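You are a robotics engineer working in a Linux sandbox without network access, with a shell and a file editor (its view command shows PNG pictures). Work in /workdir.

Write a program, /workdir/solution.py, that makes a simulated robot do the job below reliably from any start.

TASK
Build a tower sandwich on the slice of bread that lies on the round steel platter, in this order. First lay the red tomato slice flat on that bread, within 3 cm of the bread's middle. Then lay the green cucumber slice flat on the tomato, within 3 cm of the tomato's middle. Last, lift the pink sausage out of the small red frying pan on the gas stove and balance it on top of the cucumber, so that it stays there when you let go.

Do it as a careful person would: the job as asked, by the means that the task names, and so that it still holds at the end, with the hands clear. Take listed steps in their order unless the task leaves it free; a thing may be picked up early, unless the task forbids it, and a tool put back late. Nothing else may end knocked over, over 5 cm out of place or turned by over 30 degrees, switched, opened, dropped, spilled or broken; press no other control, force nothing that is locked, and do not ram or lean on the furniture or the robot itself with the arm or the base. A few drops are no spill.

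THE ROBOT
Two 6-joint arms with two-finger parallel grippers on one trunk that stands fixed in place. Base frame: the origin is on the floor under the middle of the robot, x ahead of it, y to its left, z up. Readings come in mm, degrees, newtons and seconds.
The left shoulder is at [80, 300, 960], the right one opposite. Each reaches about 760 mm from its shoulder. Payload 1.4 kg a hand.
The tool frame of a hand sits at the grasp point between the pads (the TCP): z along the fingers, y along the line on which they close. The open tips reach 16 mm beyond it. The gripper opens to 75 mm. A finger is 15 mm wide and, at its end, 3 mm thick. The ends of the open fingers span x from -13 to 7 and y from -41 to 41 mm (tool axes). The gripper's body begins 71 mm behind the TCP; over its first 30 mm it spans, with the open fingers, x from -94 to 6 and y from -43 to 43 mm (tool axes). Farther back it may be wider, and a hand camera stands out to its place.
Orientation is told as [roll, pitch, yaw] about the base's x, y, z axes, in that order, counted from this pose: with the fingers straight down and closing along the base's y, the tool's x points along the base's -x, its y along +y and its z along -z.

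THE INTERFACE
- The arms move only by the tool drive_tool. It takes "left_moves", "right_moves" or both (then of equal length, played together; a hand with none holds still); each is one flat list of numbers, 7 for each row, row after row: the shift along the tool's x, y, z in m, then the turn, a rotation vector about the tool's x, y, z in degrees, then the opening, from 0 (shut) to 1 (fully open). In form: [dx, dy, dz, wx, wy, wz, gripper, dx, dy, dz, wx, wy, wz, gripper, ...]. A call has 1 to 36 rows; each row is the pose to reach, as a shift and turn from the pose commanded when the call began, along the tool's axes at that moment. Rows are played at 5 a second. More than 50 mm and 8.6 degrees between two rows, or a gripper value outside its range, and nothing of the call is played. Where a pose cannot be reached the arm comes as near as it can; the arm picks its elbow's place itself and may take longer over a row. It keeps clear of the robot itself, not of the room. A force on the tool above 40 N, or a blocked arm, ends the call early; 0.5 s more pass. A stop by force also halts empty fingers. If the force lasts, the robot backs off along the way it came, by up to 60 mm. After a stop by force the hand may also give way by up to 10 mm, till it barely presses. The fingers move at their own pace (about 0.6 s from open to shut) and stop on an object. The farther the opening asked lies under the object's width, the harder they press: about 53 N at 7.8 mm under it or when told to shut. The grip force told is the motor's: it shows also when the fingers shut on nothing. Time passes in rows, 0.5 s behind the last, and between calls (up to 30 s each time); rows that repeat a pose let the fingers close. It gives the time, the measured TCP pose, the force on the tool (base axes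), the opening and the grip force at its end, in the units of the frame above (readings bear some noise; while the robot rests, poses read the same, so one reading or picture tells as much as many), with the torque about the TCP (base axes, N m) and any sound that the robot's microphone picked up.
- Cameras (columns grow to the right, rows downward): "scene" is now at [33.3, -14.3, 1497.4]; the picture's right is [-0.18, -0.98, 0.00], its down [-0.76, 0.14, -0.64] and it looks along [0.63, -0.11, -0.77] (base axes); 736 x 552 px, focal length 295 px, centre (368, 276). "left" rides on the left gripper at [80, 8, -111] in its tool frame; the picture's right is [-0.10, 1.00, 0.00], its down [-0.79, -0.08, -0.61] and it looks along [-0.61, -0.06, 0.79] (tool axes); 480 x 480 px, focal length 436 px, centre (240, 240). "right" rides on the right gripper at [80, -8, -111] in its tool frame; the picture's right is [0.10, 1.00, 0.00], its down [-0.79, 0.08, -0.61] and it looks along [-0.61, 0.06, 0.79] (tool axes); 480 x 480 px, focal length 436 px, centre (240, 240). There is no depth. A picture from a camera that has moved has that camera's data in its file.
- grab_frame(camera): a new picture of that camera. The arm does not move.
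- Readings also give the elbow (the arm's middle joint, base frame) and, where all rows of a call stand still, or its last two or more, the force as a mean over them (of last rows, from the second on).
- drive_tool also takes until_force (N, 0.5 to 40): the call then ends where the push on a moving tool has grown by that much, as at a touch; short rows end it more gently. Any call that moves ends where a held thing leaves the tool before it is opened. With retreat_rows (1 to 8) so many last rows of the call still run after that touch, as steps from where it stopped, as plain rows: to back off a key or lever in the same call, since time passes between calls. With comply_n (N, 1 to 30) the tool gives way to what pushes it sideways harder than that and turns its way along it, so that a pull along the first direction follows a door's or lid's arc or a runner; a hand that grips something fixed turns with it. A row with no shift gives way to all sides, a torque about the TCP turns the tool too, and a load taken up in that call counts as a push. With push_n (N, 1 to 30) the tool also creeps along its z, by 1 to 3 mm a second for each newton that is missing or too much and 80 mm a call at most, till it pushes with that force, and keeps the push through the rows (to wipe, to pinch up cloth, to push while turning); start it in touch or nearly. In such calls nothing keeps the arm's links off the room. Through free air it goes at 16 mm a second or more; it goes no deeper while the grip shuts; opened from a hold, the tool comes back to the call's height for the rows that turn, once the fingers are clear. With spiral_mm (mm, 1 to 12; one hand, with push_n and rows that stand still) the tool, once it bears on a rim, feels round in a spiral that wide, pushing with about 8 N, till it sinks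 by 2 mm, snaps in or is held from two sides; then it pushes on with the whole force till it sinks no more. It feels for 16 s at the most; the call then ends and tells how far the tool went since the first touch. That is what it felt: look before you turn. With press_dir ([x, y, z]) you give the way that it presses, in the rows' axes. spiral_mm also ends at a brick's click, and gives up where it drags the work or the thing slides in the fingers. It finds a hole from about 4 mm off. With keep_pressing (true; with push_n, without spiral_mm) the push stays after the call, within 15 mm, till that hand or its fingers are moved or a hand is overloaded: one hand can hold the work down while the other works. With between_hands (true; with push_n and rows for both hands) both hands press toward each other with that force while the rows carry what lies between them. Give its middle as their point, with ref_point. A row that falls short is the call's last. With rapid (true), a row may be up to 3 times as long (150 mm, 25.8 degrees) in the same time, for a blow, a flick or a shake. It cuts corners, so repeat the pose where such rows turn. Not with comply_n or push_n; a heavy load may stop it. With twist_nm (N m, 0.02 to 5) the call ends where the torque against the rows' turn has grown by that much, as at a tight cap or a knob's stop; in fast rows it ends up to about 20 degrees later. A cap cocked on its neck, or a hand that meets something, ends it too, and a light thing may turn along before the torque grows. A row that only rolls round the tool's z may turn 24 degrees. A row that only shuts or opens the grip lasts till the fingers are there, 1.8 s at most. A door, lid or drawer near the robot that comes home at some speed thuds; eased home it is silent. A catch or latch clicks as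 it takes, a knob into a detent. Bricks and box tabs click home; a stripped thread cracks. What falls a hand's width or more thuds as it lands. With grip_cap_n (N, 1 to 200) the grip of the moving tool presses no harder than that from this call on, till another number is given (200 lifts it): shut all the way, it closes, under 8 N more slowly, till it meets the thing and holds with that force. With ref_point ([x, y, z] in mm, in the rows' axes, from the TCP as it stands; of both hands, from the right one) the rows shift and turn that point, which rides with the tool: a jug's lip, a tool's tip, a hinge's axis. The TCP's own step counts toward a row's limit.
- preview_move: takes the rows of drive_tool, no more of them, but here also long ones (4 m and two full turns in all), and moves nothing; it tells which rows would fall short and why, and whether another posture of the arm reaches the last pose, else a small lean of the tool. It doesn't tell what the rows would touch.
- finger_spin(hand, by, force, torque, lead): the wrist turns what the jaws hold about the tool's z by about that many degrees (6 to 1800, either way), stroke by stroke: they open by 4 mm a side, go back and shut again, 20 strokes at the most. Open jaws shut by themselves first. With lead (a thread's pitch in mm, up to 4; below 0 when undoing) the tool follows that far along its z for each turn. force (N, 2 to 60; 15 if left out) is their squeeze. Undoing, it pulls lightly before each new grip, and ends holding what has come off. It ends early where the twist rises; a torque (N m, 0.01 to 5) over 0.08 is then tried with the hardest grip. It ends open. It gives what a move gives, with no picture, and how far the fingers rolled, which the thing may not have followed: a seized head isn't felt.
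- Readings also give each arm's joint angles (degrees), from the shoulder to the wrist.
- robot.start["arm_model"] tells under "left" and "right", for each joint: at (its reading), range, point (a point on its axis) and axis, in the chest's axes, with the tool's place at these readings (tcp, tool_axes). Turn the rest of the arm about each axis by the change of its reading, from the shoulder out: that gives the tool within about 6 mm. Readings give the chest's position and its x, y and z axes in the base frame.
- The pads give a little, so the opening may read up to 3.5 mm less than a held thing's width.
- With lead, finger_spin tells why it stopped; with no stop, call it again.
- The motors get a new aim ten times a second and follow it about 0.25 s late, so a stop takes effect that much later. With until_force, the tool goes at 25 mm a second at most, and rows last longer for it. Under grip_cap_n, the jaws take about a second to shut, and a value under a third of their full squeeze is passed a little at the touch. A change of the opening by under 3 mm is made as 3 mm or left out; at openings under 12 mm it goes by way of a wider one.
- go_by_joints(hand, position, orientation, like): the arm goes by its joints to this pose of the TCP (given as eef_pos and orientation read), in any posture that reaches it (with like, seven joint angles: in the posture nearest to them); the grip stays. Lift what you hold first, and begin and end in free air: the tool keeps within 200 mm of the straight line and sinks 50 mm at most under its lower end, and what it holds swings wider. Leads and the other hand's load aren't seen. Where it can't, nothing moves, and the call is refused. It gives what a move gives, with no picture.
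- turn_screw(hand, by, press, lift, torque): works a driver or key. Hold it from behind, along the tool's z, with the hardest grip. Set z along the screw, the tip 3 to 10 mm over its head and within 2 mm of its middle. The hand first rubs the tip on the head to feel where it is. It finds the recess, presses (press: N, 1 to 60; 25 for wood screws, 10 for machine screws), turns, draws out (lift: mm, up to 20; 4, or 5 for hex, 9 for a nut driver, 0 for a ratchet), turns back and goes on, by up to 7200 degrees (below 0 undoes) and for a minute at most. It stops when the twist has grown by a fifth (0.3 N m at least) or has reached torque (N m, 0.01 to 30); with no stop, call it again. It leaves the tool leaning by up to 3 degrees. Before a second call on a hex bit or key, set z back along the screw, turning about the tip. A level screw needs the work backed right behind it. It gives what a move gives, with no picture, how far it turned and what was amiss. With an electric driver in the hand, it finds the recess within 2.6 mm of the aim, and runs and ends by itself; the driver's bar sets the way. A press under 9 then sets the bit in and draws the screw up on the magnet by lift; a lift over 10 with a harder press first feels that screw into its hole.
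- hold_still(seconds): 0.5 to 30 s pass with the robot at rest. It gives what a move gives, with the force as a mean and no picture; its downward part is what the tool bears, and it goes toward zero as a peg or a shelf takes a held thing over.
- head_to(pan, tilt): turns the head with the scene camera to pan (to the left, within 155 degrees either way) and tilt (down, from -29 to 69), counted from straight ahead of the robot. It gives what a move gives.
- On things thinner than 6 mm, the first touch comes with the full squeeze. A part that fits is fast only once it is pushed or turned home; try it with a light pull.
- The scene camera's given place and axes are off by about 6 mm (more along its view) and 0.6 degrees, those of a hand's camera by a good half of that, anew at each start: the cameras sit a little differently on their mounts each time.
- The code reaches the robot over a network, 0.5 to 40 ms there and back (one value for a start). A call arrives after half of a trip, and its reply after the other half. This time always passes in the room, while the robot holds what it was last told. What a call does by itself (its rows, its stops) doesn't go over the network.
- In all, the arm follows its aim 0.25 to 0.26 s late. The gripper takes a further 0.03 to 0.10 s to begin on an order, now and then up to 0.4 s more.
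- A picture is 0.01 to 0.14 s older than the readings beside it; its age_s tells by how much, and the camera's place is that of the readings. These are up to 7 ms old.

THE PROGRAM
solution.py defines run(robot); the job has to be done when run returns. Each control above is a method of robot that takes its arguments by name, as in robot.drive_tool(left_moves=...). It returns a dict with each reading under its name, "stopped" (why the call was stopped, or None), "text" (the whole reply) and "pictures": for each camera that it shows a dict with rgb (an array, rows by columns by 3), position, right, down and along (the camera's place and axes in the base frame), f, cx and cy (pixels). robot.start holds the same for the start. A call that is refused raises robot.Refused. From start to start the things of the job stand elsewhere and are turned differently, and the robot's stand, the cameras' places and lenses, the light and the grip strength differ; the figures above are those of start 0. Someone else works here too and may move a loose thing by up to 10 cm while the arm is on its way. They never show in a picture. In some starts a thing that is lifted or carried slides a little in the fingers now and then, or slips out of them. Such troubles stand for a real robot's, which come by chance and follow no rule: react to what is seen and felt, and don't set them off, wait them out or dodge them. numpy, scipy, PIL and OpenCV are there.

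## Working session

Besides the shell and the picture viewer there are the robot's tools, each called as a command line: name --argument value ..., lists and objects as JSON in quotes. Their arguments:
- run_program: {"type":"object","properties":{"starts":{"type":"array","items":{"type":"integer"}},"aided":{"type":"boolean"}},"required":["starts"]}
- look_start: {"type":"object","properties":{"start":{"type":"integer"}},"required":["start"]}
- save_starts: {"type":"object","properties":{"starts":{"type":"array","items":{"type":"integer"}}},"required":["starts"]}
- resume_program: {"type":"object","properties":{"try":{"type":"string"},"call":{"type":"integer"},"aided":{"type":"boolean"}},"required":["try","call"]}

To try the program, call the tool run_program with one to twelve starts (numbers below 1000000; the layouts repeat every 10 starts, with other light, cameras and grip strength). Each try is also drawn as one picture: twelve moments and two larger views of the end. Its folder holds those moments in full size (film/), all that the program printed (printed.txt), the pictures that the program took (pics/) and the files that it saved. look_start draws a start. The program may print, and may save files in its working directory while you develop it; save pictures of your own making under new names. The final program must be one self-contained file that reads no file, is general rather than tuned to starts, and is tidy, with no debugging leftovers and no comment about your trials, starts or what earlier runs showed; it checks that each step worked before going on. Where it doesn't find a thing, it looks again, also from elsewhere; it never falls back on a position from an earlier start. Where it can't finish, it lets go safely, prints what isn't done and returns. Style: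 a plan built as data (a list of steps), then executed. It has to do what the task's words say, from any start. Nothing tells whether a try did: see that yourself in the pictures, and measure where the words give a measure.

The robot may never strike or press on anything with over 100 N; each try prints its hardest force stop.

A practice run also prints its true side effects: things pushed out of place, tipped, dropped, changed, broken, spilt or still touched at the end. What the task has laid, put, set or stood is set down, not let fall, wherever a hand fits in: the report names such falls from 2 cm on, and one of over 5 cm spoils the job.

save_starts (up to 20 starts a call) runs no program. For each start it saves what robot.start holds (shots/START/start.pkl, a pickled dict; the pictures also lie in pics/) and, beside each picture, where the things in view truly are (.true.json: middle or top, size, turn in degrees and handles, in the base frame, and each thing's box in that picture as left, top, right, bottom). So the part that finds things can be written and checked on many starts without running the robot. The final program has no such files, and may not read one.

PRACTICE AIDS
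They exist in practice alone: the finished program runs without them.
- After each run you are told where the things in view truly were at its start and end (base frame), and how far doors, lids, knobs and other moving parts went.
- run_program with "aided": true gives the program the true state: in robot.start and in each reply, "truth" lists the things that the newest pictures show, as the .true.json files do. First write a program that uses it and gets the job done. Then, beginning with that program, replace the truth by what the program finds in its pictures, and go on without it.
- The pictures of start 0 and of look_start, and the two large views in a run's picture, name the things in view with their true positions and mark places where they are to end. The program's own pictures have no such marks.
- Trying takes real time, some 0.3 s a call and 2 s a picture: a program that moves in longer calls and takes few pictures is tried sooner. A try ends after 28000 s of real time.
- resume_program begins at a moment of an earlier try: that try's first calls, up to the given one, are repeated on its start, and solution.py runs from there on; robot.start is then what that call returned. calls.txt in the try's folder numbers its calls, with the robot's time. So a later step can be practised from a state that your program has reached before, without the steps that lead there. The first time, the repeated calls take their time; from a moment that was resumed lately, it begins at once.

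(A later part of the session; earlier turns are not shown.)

```bash
cd /workdir/dev; cat p3_arm.py; cat p4_kitchen.py
```

```text
# ---------------------------------------------------------------- the arms

FINGERS_DOWN = np.diag([-1.0, 1.0, -1.0])
FULL_OPENING, FINGER_STEP = 75.0, 3.2
LEAST_GRIP, FIRM_GRIP = 0.7, 2.2
HAND_CAMERA = np.array([80.0, 0.0, -111.0])


def make_poses(places, yaw, tilt, lean):
    angles = np.stack(np.broadcast_arrays(yaw, tilt, lean), axis=-1)
    return np.concatenate(np.broadcast_arrays(places, angles), axis=-1).astype(float)


def tool_axes(poses):
    """The tool's axes, as columns, at the given pose(s)."""
    angles = poses[..., [3, 5, 4]] * [1, 1, -1]
    return Rotation.from_euler("ZXY", angles, degrees=True).as_matrix() @ FINGERS_DOWN


def on_hand(poses, points):
    """Where these tool-frame points are at the given pose(s)."""
    return poses[..., None, :3] + points @ np.swapaxes(tool_axes(poses), -1, -2)


def shifted(poses, shift):
    return np.concatenate([poses[..., :3] + shift, poses[..., 3:]], axis=-1)


def raised(poses, rise, back=0.0):
    """Poses lifted in the plane of the pads; a tilted hand draws back by the share `back`."""
    yaw, tilt, lean = np.moveaxis(poses[..., 3:, None], -2, 0)
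    way = (UP + np.tan(np.radians(lean)) * heading(yaw[..., 0] - 90)
           - back * np.sin(np.radians(tilt)) * heading(yaw[..., 0]))
    return shifted(poses, rise * way)


def finger_corners(opening, side):
    """Tool-frame corners of one finger: its tip's two first, then those of its root."""
    inner = opening / 2
    return np.array([[7, inner + 2, 16], [-8, inner + 2, 16], [6, inner + 27, -60], [-90, inner + 27, -60],
                     [6, inner, -60], [-90, inner, -60]]) * [1, side, 1]


def hand_shape(opening):
    """Balls (x, y, z, radius in the tool frame) that outline the right hand and its camera."""
    edges = [((0, -4, -140, 8), (87, -9, -120, 8)), ((-44, 0, -125, 35), (-44, 0, -195, 45))]
    for side in (-1, 1):
        front, rear, front_root, rear_root = np.c_[finger_corners(opening, side)[:4], np.zeros(4)]
        edges += [(front, front_root), (rear, rear_root), (front_root, rear_root),
                  (front_root, (6, 43 * side, -100, 0)), (rear_root, (-94, 43 * side, -100, 0)),
                  ((2, 39 * side, -97, 4), (2, 0, -97, 4)), ((6, 43 * side, -100, 0), (-94, 43 * side, -100, 0))]
        edges += [((-94, 43 * side, back, 0), (-94, 0, back, 0)) for back in (-71, -100)]
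    return np.vstack([np.linspace(a, b, 7) for a, b in edges] + [(87, -9, -120, 19)])


class Linkage:
    """The arm's joints, to tell which poses it reaches."""
    JOINTS = [0, 1, 3, 4, 5, 6]
    ELBOW = 2

    def __init__(self, start, side):
        model = start["arm_model"][side]
        chest, axes = np.array(start["chest position"]), np.array(start["chest axes"])
        self.rest, self.limits, pivots, hinges = (np.array(model[key])[self.JOINTS]
                                                  for key in ("at", "range", "point", "axis"))
        self.pivots = chest + pivots @ axes
        self.hinges = hinges @ axes / np.linalg.norm(hinges, axis=1, keepdims=True)
        self.tcp = chest + np.array(model["tcp"]) @ axes
        self.tool = Rotation.from_matrix((np.array(model["tool_axes"]) @ axes).T).as_matrix()
        self.base = self.pivots[0] * [1, 1, 0]

    def forward(self, angles):
        """The TCP, the tool's axes and the Jacobian for each row of joint angles."""
        turn, shift = np.tile(np.eye(3), (len(angles), 1, 1)), np.zeros((len(angles), 3))
        pivots, hinges = [], []
        for pivot, hinge, change in zip(self.pivots, self.hinges, np.radians(angles - self.rest).T):
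            pivots.append(turn @ pivot + shift)
            hinges.append(turn @ hinge)
            turn = turn @ Rotation.from_rotvec(change[:, None] * hinge).as_matrix()
            shift = pivots[-1] - turn @ pivot
        tcp = turn @ self.tcp + shift
        jacobian = np.concatenate([np.cross(hinges, tcp - np.array(pivots)), 200 * np.array(hinges)], axis=2)
        return tcp, turn @ self.tool, jacobian.transpose(1, 2, 0)

    def reaches(self, poses, spare):
        """Which poses are reached with `spare` degrees left in each joint and a bent elbow."""
        low, high = self.limits[:, 0] + spare, self.limits[:, 1] - spare
        low[self.ELBOW] = 15 + 3.5 * spare
        angles = np.tile(self.rest, (len(poses), 1))
        angles[:, 0] += self.hinges[0, 2] * (bearing(poses[:, :3] - self.base) - bearing(self.tcp - self.base))
        wanted = tool_axes(poses)
        for _ in range(16):
            tcp, tool, jacobian = self.forward(angles)
            twist = Rotation.from_matrix(wanted @ tool.transpose(0, 2, 1)).as_rotvec()
            error = np.c_[poses[:, :3] - tcp, 200 * twist]
            transposed = jacobian.transpose(0, 2, 1)
            step = np.linalg.solve(transposed @ jacobian + 100 * np.eye(6), transposed @ error[..., None])[..., 0]
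            step /= np.maximum(1, 2.5 * np.abs(step).max(axis=1, keepdims=True))
            angles = np.clip(angles + np.degrees(step), low, high)
        return np.linalg.norm(error, axis=1) < 1


class Arm:
    """Drives one arm. `aim` is the pose last commanded, `pose` the one last measured."""

    def __init__(self, robot, side):
        self.robot, self.side = robot, side
        self.linkage = Linkage(robot.start, side)
        self.base = self.linkage.base
        self.read(robot.start)
        self.aim, self.opening = self.pose, FULL_OPENING

    def read(self, reply):
        turn = Rotation.from_euler("xyz", reply[f"{self.side}_orientation"], degrees=True)
        yaw, lean, pitch = turn.as_euler("ZXY", degrees=True)
        self.pose = np.array([*reply[f"{self.side}_eef_pos"], yaw, -pitch, lean])
        self.width, self.squeeze = reply[f"{self.side}_width"], reply[f"{self.side}_gripper_force"]

    def azimuth(self, places):
        return bearing(places[..., :3] - self.base)

    def drive(self, *path, stride=30.0, rest=0, **options):
        """Moves the aim through these poses, and rests there for `rest` rows."""
        poses = [self.aim]
        for pose in path:
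            change = np.abs(pose - poses[-1])
            rows = max(np.linalg.norm(change[:3]) / stride, change[3:].sum() / 8, 1)
            poses += list(np.linspace(poses[-1], pose, int(np.ceil(rows)) + 1)[1:])
        poses = np.array(poses[1:] + poses[-1:] * rest)
        for batch in np.array_split(poses, int(np.ceil(len(poses) / 36))):
            axes = tool_axes(self.aim)
            rows = np.c_[(batch[:, :3] - self.aim[:3]) @ axes / 1000,
                         Rotation.from_matrix(axes.T @ tool_axes(batch)).as_rotvec(degrees=True),
                         np.full(len(batch), self.opening / FULL_OPENING)]
            reply = self.robot.drive_tool(**{f"{self.side}_moves": rows.ravel().tolist()}, **options)
            self.read(reply)
            self.aim = batch[-1]
            if reply["stopped"] or "out of reach" in reply["text"]:
                self.aim = self.pose
            if reply["stopped"]:
                raise Trouble(reply["stopped"].split(";")[0])

    def set_opening(self, opening, rest=2):
        """Moves the fingers alone. A soft thing that gives between them may stop the call; it is then repeated."""
        aim, self.opening = self.aim, float(np.clip(opening, 0, FULL_OPENING))
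        for _ in range(2):
            with suppress(Trouble):
                return self.drive(aim, rest=rest)

    def pinch(self, kind):
        """Closes the fingers on a soft thing, only as far as it takes to hold it; tells if they do."""
        for steps in (3, 2, 1, 0):
            self.set_opening(kind.pinched + steps * FINGER_STEP)
            if self.squeeze > FIRM_GRIP:
                break
        return any(self.holds() for _ in range(2)) and self.width < kind.pinched + 2 * FINGER_STEP

    def holds(self):
        """Whether the fingers feel something between them; if in doubt, they close a step more."""
        if self.squeeze < LEAST_GRIP:
            self.set_opening(self.opening - FINGER_STEP)
        return self.squeeze >= LEAST_GRIP and self.width > FINGER_STEP

    def descend(self, pose, beyond=0.0):
        """Lowers the hand in small steps to this pose, or up to `beyond` past it; tells if it was stopped.

        A stopped hand is left resting lightly on what it met. The farther the arm is stretched,
        the longer the hand may stick even in free air.
        """
        self.drive(self.aim + raised(pose, np.clip(self.pose[2] - pose[2], 5, 16)) - self.pose)
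        lowest, patience = pose[2] - beyond, 3 + apart(pose, self.base) / 62
        trail = [(self.aim[2], self.pose[2])]
        while self.pose[2] > lowest + 0.7 and len(trail) < 30:
            drift = raised(pose, self.pose[2] - pose[2]) - self.pose
            steering = 0.6 if self.pose[2] > pose[2] + 5 or not beyond else 0.2
            step = np.clip(self.pose[2] - lowest, 1.5, 3.0)
            self.drive(raised(self.aim + steering * drift * [1, 1, 0, 0, 0, 0], -step))
            trail.append((self.aim[2], self.pose[2]))
            earlier = np.array([entry for entry in trail if entry[0] > self.aim[2] + patience - 0.5])
            lag = self.pose[2] - self.aim[2]
            if len(earlier) and self.pose[2] > earlier[:, 1].min() - 2 and lag > patience / 2:
                free_lag = np.clip(np.median(earlier[:, 1] - earlier[:, 0]), 2.5, lag)
                self.drive(raised(self.aim, lag - free_lag + 0.5))
                return True
        return False

    def touch_down(self, pose):
        """Sets the fingertips lightly on the hard surface near this pose."""
        if not self.descend(pose, beyond=24):
            raise Trouble("the fingers met nothing where they should have touched down")

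    def ease_down(self, pose):
        """Lowers the hand to this pose in free air; it backs off if it meets anything."""
        if self.descend(pose):
            self.drive(raised(self.aim, 5))

    def drawn_in(self, azimuth, tilt=0.0):
        """Pose(s) near the arm's foot and high above the worktop."""
        return make_poses(self.base + 235 * heading(azimuth) + UP * 1020, azimuth, tilt, 0.0)

    def swing(self, azimuth, tilt=0.0):
        """Turns the drawn-in arm to this azimuth."""
        self.drive(*self.drawn_in(np.linspace(self.azimuth(self.aim), azimuth, 10)[1:], tilt), rest=1)

# ---------------------------------------------------------------- the room to move in

@dataclass
class Obstacle:
    """All that lies within `radius` of a level line, or of a ring round it, between two heights.

    Its place may be off by `doubt`, which counts for less the nearer the hand has to go.
    """
    start: np.ndarray
    end: np.ndarray
    top: float
    radius: float = 0.0
    ring: float = 0.0
    bottom: float = 0.0
    doubt: float = 0.0

    def distance(self, points):
        line, offset = (self.end - self.start)[:2], points[..., :2] - self.start[:2]
        along = np.clip(offset @ line / max(line @ line, 1), 0, 1)
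        beside = np.abs(np.linalg.norm(offset - along[..., None] * line, axis=-1) - self.ring) - self.radius
        above = np.maximum(points[..., 2] - self.top, self.bottom - points[..., 2])
        gap = np.hypot(beside.clip(0), above.clip(0)) + np.maximum(beside, above).clip(max=0)
        return gap - np.clip(0.6 * gap, 0, self.doubt)


def outline_of(seen):
    kind = seen.kind
    half = (kind.core[0] - kind.core[1]) * heading(seen.yaw)
    return Obstacle(seen.middle - half, seen.middle + half, seen.top, kind.radius + 1.2 * kind.core[1])


class Kitchen:
    """What has been seen where, and how much room it leaves the arm."""

    def __init__(self, base):
        self.base = base
        self.things = {}
        self.misses, self.vacated = [], []
        self.platter = self.pan = self.stove = self.lookout = None
        self.handle_yaw, self.pan_doubt = 180.0, 0.0

    def in_pan(self, place):
        return self.pan is not None and apart(place, self.pan) < PAN_RADIUS

    def on_stove(self, place):
        return self.stove is not None and place[0] > self.stove[0] - 138 and -330 < place[1] - self.stove[1] < 150

    def on_platter(self, place):
        return self.platter is not None and apart(place, self.platter) < PLATTER_RADIUS

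    def lies_near(self, kind, place, radius):
        """Whether a part of the thing is known to lie within `radius` of this place."""
        return kind in self.things and outline_of(self.things[kind]).distance(place * [1, 1, 0]) < radius

    def free_spot(self):
        """The roomiest of the places on the board that a thing has been taken from."""
        if not self.vacated:
            raise Trouble("no free spot is known")
        return max(self.vacated, key=lambda spot: min(apart(spot, seen.middle) for seen in self.things.values()))

    def note(self, view, seen):
        """Takes the hand camera's sighting of a known thing; a small correction holds for its neighbours, too."""
        last = self.things[seen.kind].middle
        shift = (seen.middle - last) * [1, 1, 0]
        correction = shift * (np.linalg.norm(shift) < 45)
        if seen.kind is BREAD:
            self.platter = self.platter + shift
        elif self.in_pan(last):
            near, rim = self.pan + correction, seen.foot + PAN_RIM - PAN_FLOOR
            pan, contrast = view.find_rim(near, rim, PAN_RADIUS, 24)
            pan = pan if contrast > 0.2 else np.append(near[:2], rim)
            # The fingertips' height is off by about half as much as that of a view from farther back.
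            excess = UP * (seen.foot - PAN_FLOOR) / 2
            self.pan, self.pan_doubt, seen = pan - excess, 0.0, replace(seen, middle=seen.middle - excess)
        elif not self.on_platter(last):
            if self.pan_doubt:
                self.pan = self.pan + correction
            if JUG in self.things:
                self.things[JUG].middle += correction
        self.things[seen.kind] = seen

    def candidates(self, view, kind, foot, height_slack, **options):
        """Sightings before the arm, or near where the thing was; those that came to nothing come last."""
        place, within = (self.things[kind].middle, 140) if kind in self.things else (self.base + [380, 0, 0], 480)
        guess = np.append(place[:2], foot + kind.height / 2)
        found = view.find(kind, guess, (np.inf, height_slack), within, **options)
        return sorted((seen for seen in found if seen.middle[0] > self.base[0] + 90), key=lambda seen: -seen.merit
                      + 0.25 * sum(kind is missed.kind and apart(seen.middle, missed.middle) < 25
                                   for missed in self.misses))

    def recognise(self, view, kind, height_slack):
        """Finds a thing anywhere in the view, and notes the platter or pan that it lies on."""
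        if kind is BREAD:
            for seen in self.candidates(view, kind, BREAD_TOP - kind.height, height_slack,
                                        cover=lying_on(kind), least=0.75):
                platter, contrast = view.find_rim(seen.middle, PLATTER_RIM, PLATTER_RADIUS, 40)
                if contrast > 0.12:
                    self.platter = platter
                    return seen
            return None
        if kind is SAUSAGE:
            for seen in self.candidates(view, kind, PAN_FLOOR, height_slack):
                pan, contrast = view.find_rim(seen.middle, PAN_RIM, PAN_RADIUS, 64)
                handle_yaw, redness = view.find_handle(pan)
                if contrast > 0.15 and redness > 0.6:
                    self.pan, self.handle_yaw, self.pan_doubt = pan, handle_yaw, DISTANT_VIEW_DOUBT
                    self.stove = pan if self.stove is None else self.stove
                    return seen
            if self.pan is None:
                return None
        for seen in self.candidates(view, kind, BOARD_TOP - 7, height_slack, cover=lying_on(kind), least=0.3):
            if kind is JUG:
                return seen
            seen = self.settled(view, seen)
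            if seen.match >= (0.5 if self.on_platter(seen.middle) else 0.7):
                return seen
        return None

    def settled(self, view, seen):
        """Slides a sighting along its line of sight onto the first raised support that this meets."""
        for foot, holds in ((PAN_FLOOR, self.in_pan), (STOVE_TOP, self.on_stove), (BREAD_TOP, self.on_platter)):
            slid = view.at_height(seen, foot + seen.kind.height / 2)
            if holds(slid.middle):
                return slid
        return seen

    def obstacles(self, ignoring):
        """The arms' own feet, the watching hand, the kitchenware, and the food but for `ignoring`."""
        platter, pan, found = self.platter, self.pan, []
        for foot in (self.base, self.base * [1, -1, 1]):
            found += [Obstacle(foot, foot, 1010, 70), Obstacle(foot + [0, -60, 0], foot + [0, 60, 0], 865, 112)]
        if self.lookout is not None:
            tip, wrist = on_hand(self.lookout, np.array([[0, 0, 0], [0, 0, -260]]))
            found.append(Obstacle(tip, wrist, np.inf, 60, bottom=tip[2] - 35))
        if platter is not None:
            found.append(Obstacle(platter, platter, PLATTER_RIM, ring=PLATTER_RADIUS))
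        if pan is not None:
            found.append(Obstacle(pan, pan, pan[2], 3, ring=PAN_RADIUS - 3))
            for start, rise in ((PAN_RADIUS + 10, 4), (PAN_RADIUS + 55, 13), (PAN_RADIUS + 80, 21)):
                ends = pan + np.outer([start, HANDLE_END], heading(self.handle_yaw))
                found.append(Obstacle(*ends, pan[2] + rise, 12, bottom=pan[2] - 20, doubt=self.pan_doubt))
            for start, end, top in (((-138, 150), (-138, -330), STOVE_TOP), ((-123, 154), (-123, 700), GRILL_TOP),
                                    ((-123, 154), (200, 154), GRILL_TOP), ((-50, 165), (-50, 700), BACK_ROW_TOP),
                                    ((-123, -330), (-123, -800), BACK_ROW_TOP)):
                found.append(Obstacle(self.stove[:2] + start, self.stove[:2] + end, top))
            found.append(Obstacle(self.stove + [20, 0, 0], self.stove + [20, -200, 0], STOVE_TOP, 145))
        for kind, seen in self.things.items():
            if kind is JUG:
                found.append(Obstacle(seen.middle, seen.middle, JUG_TOP, JUG_RADIUS))
            elif kind not in ignoring:
                found.append(outline_of(seen))
        return found

    def clearance(self, poses, balls, ignoring=(), floor=WORKTOP):
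        """The least room round these tool-frame balls at each pose."""
        points = on_hand(poses, balls[:, :3])
        gaps = [obstacle.distance(points) for obstacle in self.obstacles(ignoring)] + [points[..., 2] - floor]
        return (np.min(gaps, axis=0) - balls[:, 3]).min(axis=-1)

    def sight_room(self, cameras, seen):
        """By how much the lines from each camera to the ends of the thing miss the kitchenware."""
        ends = seen.middle + np.outer([-1, 1], seen.kind.half_length * heading(seen.yaw))
        lines = np.linspace(ends, cameras[:, None], 50)[2:]
        return np.min([obstacle.distance(lines) for obstacle in self.obstacles(FOOD)], axis=(0, 1, 3))
```

```bash
cd /workdir/dev; sed -n 1,260p p5_cook.py
```

```text
# ---------------------------------------------------------------- planning the hand's poses

def pinch_point(tilt):
    """The spot between the fingertips, in the tool frame, that belongs over a thing's middle."""
    return np.stack(np.broadcast_arrays(np.minimum(tilt / 6, 6.0), 0.0, 16.0), axis=-1)


def opening_for(kind):
    return min(kind.width + 28, FULL_OPENING)


def hovering(poses, kind):
    """Poses just clear of the thing, from which the fingers go down round it."""
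    return raised(poses, 28 + kind.height, back=0.6)


def lowest_tip(poses, opening):
    """Height of the lowest corner of the fingertips."""
    tips = np.vstack([finger_corners(opening, side)[:2] for side in (-1, 1)])
    return on_hand(poses, tips)[..., 2].min(axis=-1)


def on_surface(place, height, yaw, tilt, lean, opening):
    """Poses with the pinch point over this place and the lower fingertip at this height."""
    poses = make_poses(place, yaw, tilt, lean)
    poses = shifted(poses, -(tool_axes(poses) @ pinch_point(poses[:, 4])[..., None])[..., 0])
    return raised(poses, height - lowest_tip(poses, opening)[:, None])


def looking_at(place, yaw, tilt, lean, slant, distance):
    """Poses whose camera has this place `distance` away, `slant` degrees off the fingers' direction."""
    sight = HAND_CAMERA + distance[:, None] * heading(slant + 90)[..., [0, 2, 1]]
    poses = make_poses(place, yaw, tilt, lean)
    return shifted(poses, -(tool_axes(poses) @ sight[..., None])[..., 0])


class Planner:
    """Chooses poses and paths that the arm reaches and that keep clear of the kitchen."""

    def __init__(self, arm, kitchen):
        self.arm, self.kitchen = arm, kitchen

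    def ranked(self, poses, cost, kind, opening, foot):
        """Indices of the workable poses for a thing that rests at the height `foot`, the best first."""
        kitchen, shape = self.kitchen, hand_shape(opening)
        room = np.minimum(kitchen.clearance(poses, shape, FOOD, floor=0),
                          kitchen.clearance(poses, shape[shape[:, 3] > 0], FOOD, floor=BOARD_TOP))
        indices = np.flatnonzero(room > 4)
        beneath = [other for other, seen in kitchen.things.items() if other is kind or seen.top < foot + 5]
        cost = cost + 2 * (18 - np.minimum(room, kitchen.clearance(poses, shape, beneath, floor=0))).clip(0)
        if len(indices):
            both = np.vstack([poses[indices], hovering(poses[indices], kind)])
            easy, fair, possible = (self.arm.linkage.reaches(both, spare).reshape(2, -1).all(axis=0)
                                    for spare in (6, 4, 2))
            cost[indices] += 8 * ~easy + 16 * ~fair
            indices = indices[possible]
        return indices[np.argsort(cost[indices])]

    def grip(self, seen, goal, shunned=(), like=None):
        """A pose for taking the thing, such that the hand can lay it at `goal` as it lay.

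        It is turned other than the grips in `shunned` where it can be, and much as `like` if given.
        """
        kind, natural = seen.kind, self.arm.azimuth(seen.middle)
        yaws, tilts, leans, shorts = natural + np.arange(-90, 91, 10), np.arange(0, 46, 3), [0], [0]
        if kind.rolls:
            askew = np.add.outer([-180, 0, 180], [-45, -32, -20, -10, -5, 0, 5, 10, 20, 32, 45]).ravel()
            yaws = natural + wrap(seen.yaw - natural, 180) + askew
            yaws = yaws[np.abs(yaws - natural) < 110]
            tilts, leans, shorts = np.arange(0, 64, 3), [-16, -8, 0, 8, 16], [-4, 3, 10]
        yaw, tilt, lean, short = grid(yaws, tilts, leans, shorts)
        poses = on_surface(seen.middle - short[:, None] * heading(yaw), seen.foot, yaw, tilt, lean, opening_for(kind))
        cost = (tilt + 0.05 * lean ** 2 + 0.12 * np.abs(yaw - natural) + 0.2 * (short + 4) ** 2
                + 0.04 * kind.rolls * wrap(yaw - seen.yaw, 180) ** 2)
        if like is not None:
            cost += np.abs(poses[:, 3:] - like[3:]) @ [1.0, 1.5, 1.0]
        for earlier in shunned:
            cost += 30 * (np.abs(wrap(yaw - earlier[3], 180)) < 35) * (not kind.rolls)
        hopeless = set()
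        for pose in poses[self.ranked(poses, cost, kind, opening_for(kind), seen.foot)]:
            if tuple(pose[4:]) not in hopeless:
                with suppress(Trouble):
                    self.lay(kind, goal + 25 * heading(self.arm.azimuth(goal)), pose)
                    return pose
                hopeless.add(tuple(pose[4:]))
        raise Trouble(f"the hand has no way to take the {kind.name} where it lies")

    def lay(self, kind, goal, grip, leeway=0):
        """A pose for setting a thing down on `goal`, tilted at most `leeway` more than its `grip`."""
        turn, extra = grid(np.arange(-72, 73, 6), np.arange(0, leeway + 1, 3))
        poses = on_surface(goal, goal[2], self.arm.azimuth(goal) + turn, grip[4] + extra, grip[5], kind.width)
        order = self.ranked(poses, 0.4 * np.abs(turn) + 10 * extra, kind, kind.width + 20, goal[2])
        if not len(order):
            raise Trouble(f"the hand has no way to lay the {kind.name} down")
        return poses[order[0]]

    def viewpoint(self, seen, yaw, balls):
        """A pose, turned by about this yaw, from which the hand camera sees the thing well."""
        turn, tilt, slant, distance = grid(np.arange(-60, 61, 20), np.arange(0, 46, 5), [17, 22, 27],
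                                           np.arange(210, 430, 30))
        poses = looking_at(seen.middle, yaw + turn, tilt, 0.0, slant, distance)
        cameras = on_hand(poses, HAND_CAMERA[None])[:, 0]
        outline = (seen.middle - cameras)[:, None] + seen.kind.half_length * heading(np.arange(0, 360, 45))
        outline = outline @ tool_axes(poses)
        fit = ((np.degrees(np.arctan2(-outline[..., 0], outline[..., 2])).min(axis=1) > 11.5)
               & (tilt + slant < 62) & (self.kitchen.clearance(poses, balls) > 18))
        if fit.any():
            fit[fit] = self.arm.linkage.reaches(poses[fit], 4)
        if not fit.any():
            raise Trouble(f"the hand camera has no view of the {seen.kind.name}")
        cost = (distance + 3 * np.abs(tilt - 8) + 2 * np.abs(turn) - 2 * slant
                + 60 * (5 - self.kitchen.sight_room(cameras, seen)).clip(0))
        return poses[fit][cost[fit].argmin()]

    def side_view(self, place):
        """A pose from which the left hand's camera sees this place from low down on its left."""
        yaw, distance = grid([-65, -75, -55, -85, -45, -95], np.array([320, 300, 345, 280, 370]))
        poses = looking_at(place, yaw, 41.0, 0.0, 21.0, distance)
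        fit = self.arm.linkage.reaches(poses, 3) & (self.kitchen.clearance(poses, hand_shape(FULL_OPENING)) > 20)
        if not fit.any():
            raise Trouble("the left hand has no view of the sandwich")
        return poses[fit][0]

    def path(self, goal, balls):
        """A low way round the arm's foot to this pose, rising over whatever stands between."""
        arm, start = self.arm, self.arm.pose
        count = int(max(np.linalg.norm(goal[:3] - start[:3]) / 20, np.abs(goal[3:] - start[3:]).sum() / 6)) + 3
        share = np.linspace(0, 1, count)
        poses = np.linspace(start, goal, count)
        outward = heading(np.linspace(arm.azimuth(start), arm.azimuth(goal), count))
        radius = np.linspace(apart(start, arm.base), apart(goal, arm.base), count)
        ends = self.kitchen.clearance(np.array([start, goal]), balls) - 2
        margin = np.minimum(25, np.minimum(ends[0] + 6 * np.arange(count), ends[1] + 6 * np.arange(count)[::-1]))
        rises = np.arange(0, 220, 7.0)
        bulge = np.minimum(1, 4 * np.minimum(share, 1 - share))
        slopes = 18 * np.abs(np.subtract.outer(np.arange(count), np.arange(count)))
        options = []
        for pull in (0, 25, 50, 80, 120, 180, -40, -80):
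            poses[:, :2] = (arm.base + (radius - pull * bulge)[:, None] * outward)[:, :2]
            lifted = shifted(np.repeat(poses[:, None], len(rises), axis=1), rises[:, None] * UP)
            clear = self.kitchen.clearance(lifted.reshape(-1, 6), balls).reshape(count, -1) >= margin[:, None]
            rise = (rises[clear.argmax(axis=1)] - slopes).max(axis=1)
            path = shifted(poses, rise[:, None] * UP)
            if (self.kitchen.clearance(path, balls) >= margin - 3).all() and arm.linkage.reaches(path[1:-1], 1).all():
                toward_edge = max(0, min(start[0], goal[0]) - 25 - path[:, 0].min())
                options.append((rise.max() + 0.25 * abs(pull) + 2 * toward_edge, path))
                if rise.max() < 15:
                    break
        if not options:
            raise Trouble("the arm has no clear way to its goal")
        return [*min(options, key=lambda option: option[0])[1], goal]


# ---------------------------------------------------------------- doing the job

def offset(view, upper, lower):
    """The way from the middle of the lower thing to that of the upper, taking this one to rest on it."""
    return view.at_height(upper, lower.top + upper.kind.height / 2).middle - lower.middle


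@dataclass
class Load:
    """What the hand holds, how it was taken, and where its middle is in the tool frame."""
    kind: Kind
    grip: np.ndarray
    middle: np.ndarray

    def seen_at(self, pose):
        """Where the load should be when the hand has this pose."""
        return Sighting(self.kind, on_hand(pose, self.middle[None])[0], pose[3], spread=np.eye(3) * 5.0 ** 2)


class Cook:
    """The right hand does the work; the left one lends its camera for a view from the side."""
    HEAD_POSES = ((-18, 52), (-40, 60), (5, 45))
    SEARCH_AZIMUTHS = (-35, 0, 35)
    SECOND_LOOKS = (0, 30, -30)
    PARKED_RIGHT, PARKED_LEFT = -88, 68

    def __init__(self, robot):
        self.robot = robot
        self.arm, self.left_arm = Arm(robot, "right"), Arm(robot, "left")
        self.kitchen = Kitchen(self.arm.base)
        self.planner, self.left_planner = Planner(self.arm, self.kitchen), Planner(self.left_arm, self.kitchen)
        self.things = self.kitchen.things
        self.load = self.watched = None
        self.done, self.offsets = set(), {}
        self.failed_grips = []

    # ---- moving

    def outline(self):
        """Balls round the hand and what it holds."""
        if self.load is None:
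            return hand_shape(self.arm.width)
        kind, grip = self.load.kind, self.load.grip
        surface = Rotation.from_rotvec(UP * np.radians(grip[3])).apply(kind.surface()[::5])
        held = self.load.middle + surface @ tool_axes(grip)
        return np.vstack([hand_shape(self.arm.width), np.c_[held, np.zeros(len(held))]])

    def travel(self, goal):
        lag = self.arm.aim - self.arm.pose
        path = self.planner.path(goal, self.outline())
        shares = np.linspace(1, 0, len(path))
        self.arm.drive(*[pose + share * lag for pose, share in zip(path, shares)][1:], rest=1)
        self.check_load()

    def park(self):
        """Takes the working hand up and out of the head camera's view."""
        arm = self.arm
        if arm.pose[2] < 990 or apart(arm.pose, arm.base) > 300:
            self.travel(arm.drawn_in(np.clip(arm.azimuth(arm.pose), -40, 30)))
        if abs(arm.azimuth(arm.aim) - self.PARKED_RIGHT) > 1:
            arm.swing(self.PARKED_RIGHT)

    def move_left_hand(self, place=None):
        """Puts the left hand's camera on this place or, without one, parks that hand; failing that, it stays."""
        arm, planner = self.left_arm, self.left_planner
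        self.kitchen.lookout = None
        with suppress(Trouble):
            goal = arm.drawn_in(self.PARKED_LEFT) if place is None else planner.side_view(place)
            arm.drive(*planner.path(goal, hand_shape(FULL_OPENING))[1:], rest=1)
            self.watched = place
        self.kitchen.lookout = arm.pose

    def check_load(self):
        if self.load and not self.arm.holds():
            raise Trouble(f"the {self.load.kind.name} slipped out of the hand")

    # ---- looking

    def picture(self, camera):
        return View(self.robot.grab_frame(camera=camera)["pictures"][camera])

    def view_from(self, arm):
        view = self.picture(arm.side)
        for side in (-1, 1):
            view.hidden |= view.shadow_of(on_hand(arm.pose, finger_corners(arm.width, side)))
        return view

    def view_of(self, kind, yaw):
        """Brings the working hand's camera near a thing and takes a picture."""
        self.travel(self.planner.viewpoint(self.things[kind], yaw, self.outline()))
        return self.view_from(self.arm)

    def search_views(self):
        """Views of the worktop with their slack in height: from the head, then from the hand, then near the bread."""
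        for pan, tilt in self.HEAD_POSES:
            self.robot.head_to(pan=pan, tilt=tilt)
            yield self.picture("scene"), 3
        self.move_left_hand()
        for azimuth in self.SEARCH_AZIMUTHS:
            self.arm.swing(azimuth, tilt=8.0)
            yield self.view_from(self.arm), 15
        if BREAD in self.things:
            for turn in (-40, 40):
                yield self.view_of(BREAD, self.arm.azimuth(self.things[BREAD].middle) + turn), 40

    def survey(self, step):
        """Looks from one place after another till all that the step needs is found."""
```

```bash
cd /workdir/dev; sed -n 261,510p p5_cook.py; cat harness.py
```

```text
        wanted = [kind for kind in (*FOOD, JUG) if not (self.is_stacked(kind) and kind in self.things)]
        needed = {BREAD, step.thing, step.base}
        self.park()
        for view, height_slack in self.search_views():
            for kind in list(wanted):
                seen = self.kitchen.recognise(view, kind, height_slack)
                if seen:
                    self.things[kind] = seen
                    wanted.remove(kind)
            if needed.issubset(self.things):
                return self.park()
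        raise Trouble("not found: " + ", ".join(kind.name for kind in needed.difference(self.things)))

    def is_stacked(self, kind):
        return kind is BREAD or any(step.thing is kind for step in self.done)

    def look_for(self, view, kind, slack, within):
        """The best sighting of a thing near where it was last seen; one far from there has to be a clear one."""
        guess = self.things[kind].middle.copy()
        if self.is_stacked(kind):
            guess[2] = stack_height(kind) - kind.height / 2
        found = view.find(kind, guess, slack, within, lying_on(kind))
        return next((seen for seen in found if seen.match > 0.7 or apart(seen.middle, guess) < 50), None)

    def sight(self, view, kind, slack, within):
        """Looks for a thing with the working hand's camera, and notes where it is now."""
        seen = self.look_for(view, kind, slack, within)
        if seen:
            self.kitchen.note(view, seen)
        return seen

    def approach(self, kind, yaw):
        """Brings the hand camera near a thing, from one side or another, till it sees the thing."""
        for turn in self.SECOND_LOOKS:
            if self.sight(self.view_of(kind, yaw + turn), kind, (60, 60), 130):
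                return
        self.lose(kind)

    def lose(self, kind):
        self.kitchen.misses.append(self.things.pop(kind))
        self.done -= {step for step in PLAN if step.thing is kind}
        raise Trouble(f"the {kind.name} is not where it was seen")

    def judge(self, view, steps):
        """Notes, from the bread up, which of these steps hold; returns the layers that the view shows.

        A layer that is too far covered for its outline to be seen is taken to lie as it last did.
        """
        layers = {BREAD: self.sight(view, BREAD, (60, 15), 130)}
        for step in steps:
            upper, lower = self.sight(view, step.thing, (60, 15), 130), layers[step.base]
            if upper and lower:
                self.offsets[step] = offset(view, upper, lower)
                lies_right = np.hypot(*self.offsets[step][:2]) <= step.tolerance
                (self.done.add if lies_right else self.done.discard)(step)
            elif lower and step in self.done:
                expected = Sighting(step.thing, lower.middle + self.offsets[step])
                upper = expected if view.shows_traces_of(expected) else None
            layers[step.thing] = upper
        return layers

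    def inspect(self, step, yaw):
        """Whether the step's thing is seen to lie on its base; earlier steps are checked again."""
        self.arm.set_opening(FULL_OPENING, rest=0)
        for turn in self.SECOND_LOOKS:
            layers = self.judge(self.view_of(BREAD, yaw + turn), PLAN[:PLAN.index(step) + 1])
            if layers[step.thing] and layers[step.base]:
                return step in self.done
        self.lose(step.base if layers[step.thing] else step.thing)

    # ---- taking and laying

    def pick_up(self, kind, goal):
        arm = self.arm
        arm.set_opening(opening_for(kind), rest=0)
        self.approach(kind, arm.azimuth(self.things[kind].middle))
        grip = self.planner.grip(self.things[kind], goal, self.failed_grips)
        self.failed_grips.append(grip)
        if grip[4] > STEEPEST_HOVER_VIEW:
            self.approach(kind, grip[3])
        else:
            self.travel(hovering(grip, kind))
            if not self.sight(self.view_from(arm), kind, (15, 30), 30):
                raise Trouble(f"the {kind.name} is no longer under the hand")
        seen = self.things[kind]
        grip = self.planner.grip(seen, goal, like=grip)
        if np.abs(hovering(grip, kind) - arm.pose).max() > 12:
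            self.travel(hovering(grip, kind))
        beneath = [other for other in FOOD[:FOOD.index(kind)] if self.kitchen.lies_near(other, seen.middle, 1)]
        if BREAD in beneath:
            foot = BREAD_TOP + sum(layer.height for layer in beneath[1:])
            arm.ease_down(raised(grip, foot + 2 - seen.foot))
        else:
            arm.touch_down(grip)
            arm.drive(raised(arm.aim, (kind.pinched - arm.width) / 2 * abs(np.sin(np.radians(grip[5])))))
        if not arm.pinch(kind):
            raise Trouble(f"the fingers did not close on the {kind.name}")
        middle = np.append(seen.middle[:2], lowest_tip(arm.pose, arm.width) + kind.height / 2)
        self.load = Load(kind, arm.pose, (middle - arm.pose[:3]) @ tool_axes(arm.pose) * [1, 0, 1])
        if not (self.kitchen.on_stove(middle) or self.kitchen.on_platter(middle)):
            self.kitchen.vacated.append(middle - UP * kind.height / 2)
        del self.things[kind]
        self.failed_grips.clear()
        self.lift(kind)
        self.check_load()

    def lift(self, kind):
        """Rises from a surface to where the hand may travel."""
        low = self.arm.aim
        self.arm.drive(raised(low, 22), raised(hovering(low, kind), 6), stride=10, rest=1)

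    def hover_over(self, base):
        """Brings the load over `base`; returns the hand's turn, a gauge, and the base as seen from the side."""
        arm, load = self.arm, self.load
        for _ in range(3):
            pose = self.planner.lay(load.kind, self.top_of(base), load.grip, leeway=6)
            pose[:2] += (self.things[base].middle - load.seen_at(pose).middle)[:2]
            self.travel(raised(pose, HOVER_GAP, back=0.3))
            gauge, side_view = Gauge(pose[:3]), self.view_from(self.left_arm)
            from_side = self.look_for(side_view, base, (60, 30), 130)
            self.gauge_from_side(gauge, side_view, from_side)
            self.gauge_from_above(gauge, base)
            shift = (gauge.position() - pose[:3]) * [1, 1, 0]
            self.things[base].middle = self.things[base].middle + shift
            if len(gauge.readings) == 3 and np.linalg.norm(shift) < 25:
                break
        if len(gauge.readings) == 1:
            self.lose(base)
        return pose[3:], gauge, from_side

    def gauge_from_side(self, gauge, view, base):
        held = view.find_held(self.load.seen_at(self.arm.pose), 60)
        if held and base:
            gauge.note("side", self.arm.pose, held, base)

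    def gauge_from_above(self, gauge, base):
        view, expected = self.view_from(self.arm), self.load.seen_at(self.arm.pose)
        seen = self.look_for(view, base, (40, 20), 60)
        if seen:
            held = view.find_held(expected, 14) or expected
            gauge.note("above", self.arm.pose, replace(held, middle=(held.middle + expected.middle) / 2), seen)

    def check_base(self, base):
        """Makes sure that `base` has not left the layer beneath it."""
        for step in [step for step in self.done if step.thing is base]:
            view = self.view_from(self.arm)
            upper, lower = (self.look_for(view, kind, (60, 20), 130) for kind in (base, step.base))
            if upper and lower and np.hypot(*offset(view, upper, lower)[:2]) > step.tolerance + 8:
                self.done.discard(step)
                raise Trouble(f"the {base.name} has left the {step.base.name}")

    def lay(self, step):
        """Lines the load up just over the middle of its base, and lets it go without pressing on anything."""
        base = step.base
        turn, gauge, from_side = self.hover_over(base)
        self.check_base(base)
        for _ in range(3):
            before = gauge.position()
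            self.arm.ease_down(np.append(before + UP * LOOKING_GAP, turn))
            self.gauge_from_side(gauge, self.view_from(self.left_arm), from_side)
            self.gauge_from_above(gauge, base)
            if np.linalg.norm(gauge.position() - before) < 5:
                break
        # A round thing tips forward and rolls toward the lower finger as it is let go.
        allowance = step.thing.rolls * (0.35 * turn[2] * heading(turn[0] + 90) - 3 * heading(turn[0]))
        self.set_down(np.append(gauge.position() + allowance + UP * step.gap, turn))

    def put_aside(self):
        """Sets the load down where it was taken or, if that was on the platter, on a free spot."""
        kind, pose = self.load.kind, self.load.grip
        if self.kitchen.on_platter(pose):
            pose = self.planner.lay(kind, self.kitchen.free_spot(), pose, leeway=6)
        self.travel(hovering(pose, kind))
        self.set_down(raised(pose, RETURN_GAP))

    def set_down(self, pose):
        """Lowers the load to this pose, lets go and rises."""
        arm, load = self.arm, self.load
        arm.ease_down(pose)
        self.check_load()
        self.things[load.kind], self.load = load.seen_at(arm.pose), None
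        arm.set_opening(load.kind.width + 6, rest=4)
        arm.set_opening(load.kind.width + 18)
        self.lift(load.kind)

    def top_of(self, kind):
        return np.append(self.things[kind].middle[:2], stack_height(kind))

    def carry_out(self, step):
        self.done &= set(PLAN[:PLAN.index(step)])
        self.survey(step)
        goal = self.top_of(step.base)
        if self.watched is None or apart(self.watched, goal) > 45:
            self.move_left_hand(goal)
        if apart(self.things[step.thing].middle, goal) < 45 and self.inspect(step, self.arm.azimuth(goal)):
            return
        for kind in lying_on(step.thing)[::-1]:
            if any(self.kitchen.lies_near(kind, place, step.thing.radius)
                   for place in (goal, self.things[step.thing].middle) if self.kitchen.on_platter(place)):
                self.pick_up(kind, self.kitchen.free_spot())
                self.put_aside()
        self.pick_up(step.thing, goal)
        self.lay(step)
        if not self.inspect(step, self.arm.pose[3]):
            raise Trouble(f"the {step.thing.name} is not in its place on the {step.base.name}")

    def let_go(self):
        """Puts back what the hand still holds, and lifts the open hand off whatever it touches."""
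        arm = self.arm
        with suppress(Trouble, self.robot.Refused):
            arm.drive(arm.aim, rest=2)
            self.check_load()
            if self.load:
                return self.put_aside()
        self.load = None
        with suppress(Trouble, self.robot.Refused):
            arm.set_opening(max(arm.opening, arm.width + 18))
            room = self.kitchen.clearance(arm.pose[None], self.outline(), floor=BOARD_TOP)[0]
            if room < 15 or self.kitchen.in_pan(arm.pose):
                arm.drive(raised(arm.aim, 30, back=0.45), stride=10)


def run(robot):
    cook = Cook(robot)
    cook.left_arm.swing(cook.PARKED_LEFT)
    for _ in range(MOST_TRIES):
        step = next((step for step in PLAN if step not in cook.done), None)
        if step is None:
            break
        try:
            cook.carry_out(step)
            print(f"The {step.thing.name} lies on the {step.base.name}.")
        except (Trouble, robot.Refused) as trouble:
            print(f"Trouble with the {step.thing.name}: {trouble}.")
            cook.let_go()
    with suppress(Trouble, robot.Refused):
        cook.park()
        cook.move_left_hand()
    for step in PLAN:
        if step not in cook.done:
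            print(f"Not done: the {step.thing.name} does not lie on the {step.base.name}.")


# ======== development harness
import pickle, traceback
np.set_printoptions(suppress=True, precision=1, linewidth=200)
_run = run
import collections
LOG = []; TRUTH = collections.defaultdict(lambda: np.full(3, np.nan)); DBG = open('debug.txt', 'w')
def dbg(*a): print(*a, file=DBG, flush=True)
NAMES = {'slice of tomato': TOMATO, 'slice of cucumber': CUCUMBER, 'sausage': SAUSAGE, 'slice of bread': BREAD}
class Spy:
    def __init__(s, r): s.r = r; s.start = r.start; s.Refused = r.Refused; s.n = 0
    def __getattr__(s, name):
        def call(**kw):
            out = getattr(s.r, name)(**kw); s.n += 1
            for t in out.get('truth') or []:
                if t['name'] in NAMES and not ('bread' in t['name'] and (t['centre'][2] > 900 or t['centre'][1] > 200)):
                    TRUTH[NAMES[t['name']]] = np.array(t['centre'])
            LOG.append(dict(out, call=name, n=s.n))
            if name == 'grab_frame': dbg(f'#{s.n} pic', kw['camera'])
            if name == 'drive_tool':
                s.last = out
                if out['stopped'] or 'reach' in out['text'] or 'short' in out['text'] or 'other arm' in out['text'] or 'sound' in out['text']: dbg(f'#{s.n} !!', out['stopped'], [l for l in out['text'].split('\n') if 'reach' in l or 'short' in l or 'other arm' in l or 'sound' in l])
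            return out
        return call
def _wrap(cls, name, show):
    f = getattr(cls, name)
    def g(self, *a, **k):
        try: out = f(self, *a, **k)
        except Trouble as e: dbg(name, 'TROUBLE', e); raise
        show(self, out, *a, **k); return out
    setattr(cls, name, g)
def _seen(s): return None if s is None else f'{s.middle} y{s.yaw:.0f} m{s.match:.2f} err{s.middle - TRUTH[s.kind] if s.kind in TRUTH else ""}'
_wrap(Arm, 'drive', lambda s, o, *a, **k: s.side == 'right' and dbg(f'  #{s.robot.n} t{s.robot.last["t"]:.0f} at', s.pose, 'lag', (s.pose - s.aim)[:3], 'w', s.width, 'F', s.robot.last['right_ft_force'], s.robot.last['right_gripper_force']))
_wrap(Kitchen, 'recognise', lambda s, o, v, kind, *a: dbg('recognise', kind.name, _seen(o)))
_wrap(Cook, 'sight', lambda s, o, v, kind, *a: dbg('sight', kind.name, _seen(o)))
_wrap(Planner, 'grip', lambda s, o, *a, **k: dbg('GRIP', o))
_wrap(Planner, 'viewpoint', lambda s, o, *a: dbg('VIEW', o))
_wrap(Planner, 'path', lambda s, o, *a: dbg('PATH', len(o), 'zmax', max(p[2] for p in o).round()))
def _gauge(s, o, cam, hand, held, base):
    B = np.array([heading(hand[3]), heading(hand[3] + 90), UP]); rest = {TOMATO: 10.5, CUCUMBER: 7, SAUSAGE: 13.5}[held.kind]
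    true = hand[:3] + TRUTH[base.kind] + UP * rest - TRUTH[held.kind]
    dbg('GAUGE', held.kind.name[:3], cam, f'gap{hand[2] - true[2]:.0f} m{held.match:.1f}/{base.match:.1f}', 'this', B @ (s.readings[cam][0] - true), 'all', B @ (s.position() - true))
_wrap(Gauge, 'note', _gauge)
_wrap(Arm, 'pinch', lambda s, o, k: dbg('PINCH', k.name[:3], o, s.width, s.squeeze, 'moved', TRUTH[k] - LASTDOWN.get(k, 0)))
LASTDOWN = {}; GA = []
def _ga(cam):
    def f(s, o, gauge, *a):
        GA.append(dict(cam=cam, n=s.robot.n, load=(s.load.kind.name, s.load.grip, s.load.middle), pose=s.arm.pose, width=s.arm.width, left=s.left_arm.pose, things={k.name: v.middle.copy() for k, v in s.things.items()}, truth={k.name: v for k, v in TRUTH.items()}, gauge=id(gauge), guess=gauge.readings['guess'][0]))
        pickle.dump(GA, open('ga.pkl', 'wb'))
    return f
_wrap(Cook, 'gauge_from_side', _ga('side')); _wrap(Cook, 'gauge_from_above', _ga('above'))
_wrap(Kitchen, 'note', lambda s, o, v, seen: s.in_pan(seen.middle) and dbg('PAN', s.pan - seen.middle))
def _down(s, o, p, *a, **k):
    LASTDOWN.update(TRUTH)
    dbg('DOWN', s.pose, 'off', (s.pose - p)[:3], f'press {o*1:.1f} tip {lowest_tip(s.pose, s.width):.1f}', {k.name[:3]: v.tolist() for k, v in TRUTH.items() if apart(v, s.pose) < 70})
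_wrap(Arm, 'descend', _down)
_wrap(Cook, 'inspect', lambda s, o, st, *a: dbg('INSPECT', st.thing.name, o, {k.name[:3]: v.tolist() for k, v in TRUTH.items() if apart(v, TRUTH.get(BREAD, v)) < 130}))
_offset = offset
def offset(view, upper, lower):
    o = _offset(view, upper, lower); dbg('OFFSET', upper.kind.name[:3], f'{np.hypot(*o[:2]):.0f} true {apart(TRUTH[upper.kind], TRUTH[lower.kind]):.0f} dz {TRUTH[upper.kind][2] - TRUTH[lower.kind][2]:.0f} m {upper.match:.1f} {lower.match:.1f}'); return o
def run(robot):
    spy = Spy(robot)
    try: _run(spy)
    except Exception: traceback.print_exc(); dbg(traceback.format_exc())
    pickle.dump([robot.start] + LOG, open('log.pkl', 'wb'))
```

```bash
cd /workdir/dev; ls ../ | head -30; ls ../tries* 2>/dev/null | tail -8; cat res.py; cat roll.py; cat t_gauge.py; cat off.py
```

```text
dev
pics
runs
sets
shots
solution.py
start0
view
# compact results of a run number, from the logs
import sys,glob,pickle,re,numpy as np
def show(d,verbose):
    L=pickle.load(open(d+'/log.pkl','rb')); T={}
    for r in L:
        for t in r.get('truth') or []:
            if 'bread' in t['name'] and (t['centre'][2]>900 or t['centre'][1]>200): continue
            T[t['name'].split()[-1]]=np.array(t['centre'])
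    P=[l.strip() for l in open(d+'/printed.txt') if not l.startswith('The ')]
    try: e=' '.join(f"{a[:3]}{(T[a]-T[b]).astype(int).tolist()}" for a,b in(('tomato','bread'),('cucumber','tomato'),('sausage','cucumber')))
    except KeyError: e='?'
    print(d.split('/')[-1],f"t{max(r.get('t',0) for r in L):.0f}",e,*[p[:110] for p in P],sep=' | ')
    if verbose:
        for l in open(d+'/debug.txt'):
            if re.match(verbose,l): print('   ',re.sub(r'\s+',' ',l.strip()).replace('.0,',',').replace('.0]',']')[:190])
for d in sorted(glob.glob(f'/workdir/runs/{sys.argv[1]}*'),key=lambda d:int(d.split('start')[-1])): show(d,sys.argv[2] if len(sys.argv)>2 else None)
import sys,pickle,glob,numpy as np
from scipy.spatial.transform import Rotation
np.set_printoptions(suppress=True,precision=0,linewidth=200,floatmode='fixed')
for d in sorted(sum([glob.glob(f'/workdir/runs/{p}*/log.pkl') for p in sys.argv[1:]],[])):
    L=pickle.load(open(d,'rb')); T={}; S=[]
    for r in L:
        for t in r.get('truth') or []:
            if t['name'].split()[-1] in('sausage','cucumber','tomato'): T[t['name'].split()[-1][:3]]=t
        if 'right_eef_pos' in r and len(T)==3: S.append((r,dict(T)))
    k=0
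    for i in range(1,len(S)-5):
        (a,Ta),(b,Tb)=S[i-1],S[i]; c=lambda T,k:np.array(T[k]['centre'])
        if a['right_width']<21 and a['right_gripper_force']>0.7 and b['right_width']>22.5 and np.linalg.norm((c(Ta,'sau')-c(Ta,'cuc'))[:2])<25:
            y,l,p=Rotation.from_euler('xyz',a['right_orientation'],degrees=True).as_euler('ZXY',degrees=True); B=Rotation.from_euler('z',y,degrees=True).as_matrix()
            rel=lambda T:(c(T,'sau')-c(T,'cuc'))@B
            C=np.array(Ta['sau'].get('corners',np.zeros((4,3)))); 
            print(d.split('/')[-2].replace('_start',':'),f'k{k} tilt{-p:.0f} lean{l:.0f} w{a["right_width"]:.0f}','held',rel(Ta),'>',*[rel(S[j][1]) for j in(i,i+1,i+2,i+4)],'roll',round(rel(S[i+4][1])[1]-rel(Ta)[1]),'cuc tilt',Ta['cuc'].get('tilt'),'tip',round(a['right_eef_pos'][2]-c(Ta,'sau')[2])); k+=1
# replays the gauge on logged pictures: t_gauge.py KIND RUN...
import sys,glob,pickle,types
from multiprocessing import Pool
exec(''.join(open(f).read() for f in ('p1_things.py','p2_vision.py','p3_arm.py','p4_kitchen.py','p5_cook.py')))
np.set_printoptions(suppress=True,precision=0,linewidth=200)
K={k.name:k for k in FOOD}; REST={TOMATO:10.5,CUCUMBER:7,SAUSAGE:13.5}
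def one(d):
    L=pickle.load(open(d+'/log.pkl','rb')); G=pickle.load(open(d+'/ga.pkl','rb')); out=[]
    pics={r['n']:r for r in L[1:] if r['call']=='grab_frame'}
    class R:
        start=L[0]
        def grab_frame(s,camera): return pics[max(n for n in pics if n<=s.n and camera in pics[n]['pictures'])]
    r=R(); c=Cook(r); gid=None; last=[None]; on=Gauge.note
    def nt(s,cam,hand,held,base): last[0]=held; on(s,cam,hand,held,base)
    Gauge.note=nt
    for g in G:
        kind=K[g['load'][0]]
        if not kind.name.startswith(sys.argv[1]): continue
        base=FOOD[FOOD.index(kind)-1]; tr=g['truth']
        if np.hypot(*(tr[base.name]-tr['bread'])[:2])>30: continue
        r.n=g['n']; c.arm.pose,c.arm.width,c.left_arm.pose=g['pose'],g['width'],g['left']
        c.load=Load(kind,g['load'][1],g['load'][2]); c.done=set(PLAN[:FOOD.index(kind)-1])
        c.things.clear(); c.things.update({K[k]:Sighting(K[k],v.copy()) for k,v in g['things'].items() if k in K})
        new=gid!=(g['gauge'],tuple(g['guess']))
        if new: gid=(g['gauge'],tuple(g['guess'])); gauge=Gauge(g['guess'])
        before=gauge.readings.get(g['cam'])
        if g['cam']=='side':
            v=c.side_picture() if hasattr(c,'side_picture') else c.view_from(c.left_arm)
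            if new: fs=c.look_for(v,base,(60,30),130)
            c.gauge_from_side(gauge,v,fs)
        else: c.gauge_from_above(gauge,base); v=c.view_from(c.arm)
        h=g['pose']; B=np.array([heading(h[3]),heading(h[3]+90),UP]); true=h[:3]+tr[base.name]+UP*REST[kind]-tr[kind.name]
        now=gauge.readings.get(g['cam']); e=None
        if now is not before:
            e=now[0]-true; ray=tr[base.name]-v.origin; ray/=np.linalg.norm(ray); side=np.cross(ray,UP); side/=np.linalg.norm(side); e=np.array([e@side,e@np.cross(side,ray),e@ray])
        out.append((d.split('/')[-1],g['n'],g['cam'],h[2]-true[2],h[4],e,B@(gauge.position()-true),new,'' if e is None else f'{last[0].match:.1f}'[1:]))
    return out
if __name__=='__main__':
    D=[d for a in sys.argv[2:] if a[0]!='-' for d in sorted(glob.glob(f'/workdir/runs/{a}*'),key=lambda d:int(d.split('start')[-1])) if glob.glob(d+'/ga.pkl')]
    with Pool(2,maxtasksperchild=1) as p: res=p.map(one,D,1)
    f=lambda e:'--' if e is None else '%.0f,%.0f,%.0f'%tuple(e)
    E={'side':[],'above':[]}; F=[]
    for o in res:
        if not o: continue
        if '-q' not in sys.argv: print(o[0][0],f't{o[0][4]:.0f}',' '.join(('| ' if x[7] else '')+f"{x[2][0]}[{f(x[5])}]{x[8]}"+(f"=({f(x[6])})" if x[2]=='above' else '') for x in o))
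        for x in o:
            if x[5] is not None: E[x[2]].append(x[5])
            if x[2]=='above' and x[3]<24: F.append(x[6])
    np.set_printoptions(precision=1)
    for k,v in (*E.items(),('all',F)): v=np.array(v); print(k,len(v),'mean',v.mean(0),'sd',v.std(0),'max',np.abs(v).max(0))
import os; os.environ["OMP_NUM_THREADS"]=os.environ["OPENBLAS_NUM_THREADS"]="1"
import pickle,json,time,sys,glob
from PIL import Image
exec(''.join(open('/workdir/dev/'+f).read() for f in ('p1_things.py','p2_vision.py','p3_arm.py','p4_kitchen.py','p5_cook.py')))
np.set_printoptions(suppress=True,precision=1,linewidth=220)
class R: pass
def pic(run,name):
    f=f'/workdir/runs/{run}/pics/{name}'
    p=json.load(open(f+'.json')); p['rgb']=np.array(Image.open(f+'.png').convert('RGB')); return p
def cook(s):
    r=R(); r.start=pickle.load(open(f'/workdir/shots/{s%10}/start.pkl','rb')); return Cook(r)
KINDS={'bread':BREAD,'tomato':TOMATO,'cucumber':CUCUMBER,'sausage':SAUSAGE}
def view_of(f):
    v=View(f['pic'])
    if f['cam']!='scene':
        for side in(-1,1): v.hidden|=v.shadow_of(on_hand(f['poses'][f['cam']],finger_corners(f['widths'][f['cam']],side)))
    return v
def over_sets(fn,pat='*'):
    from multiprocessing import Pool
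    cv2.setNumThreads(1)
    global _fn; _fn=fn
    return sum(Pool(2).map(_one,sorted(glob.glob(f'/workdir/sets/{pat}.pkl')),1),[])
def _one(p): return [o for f in pickle.load(open(p,'rb')) for o in [_fn(f)] if o is not None]
```

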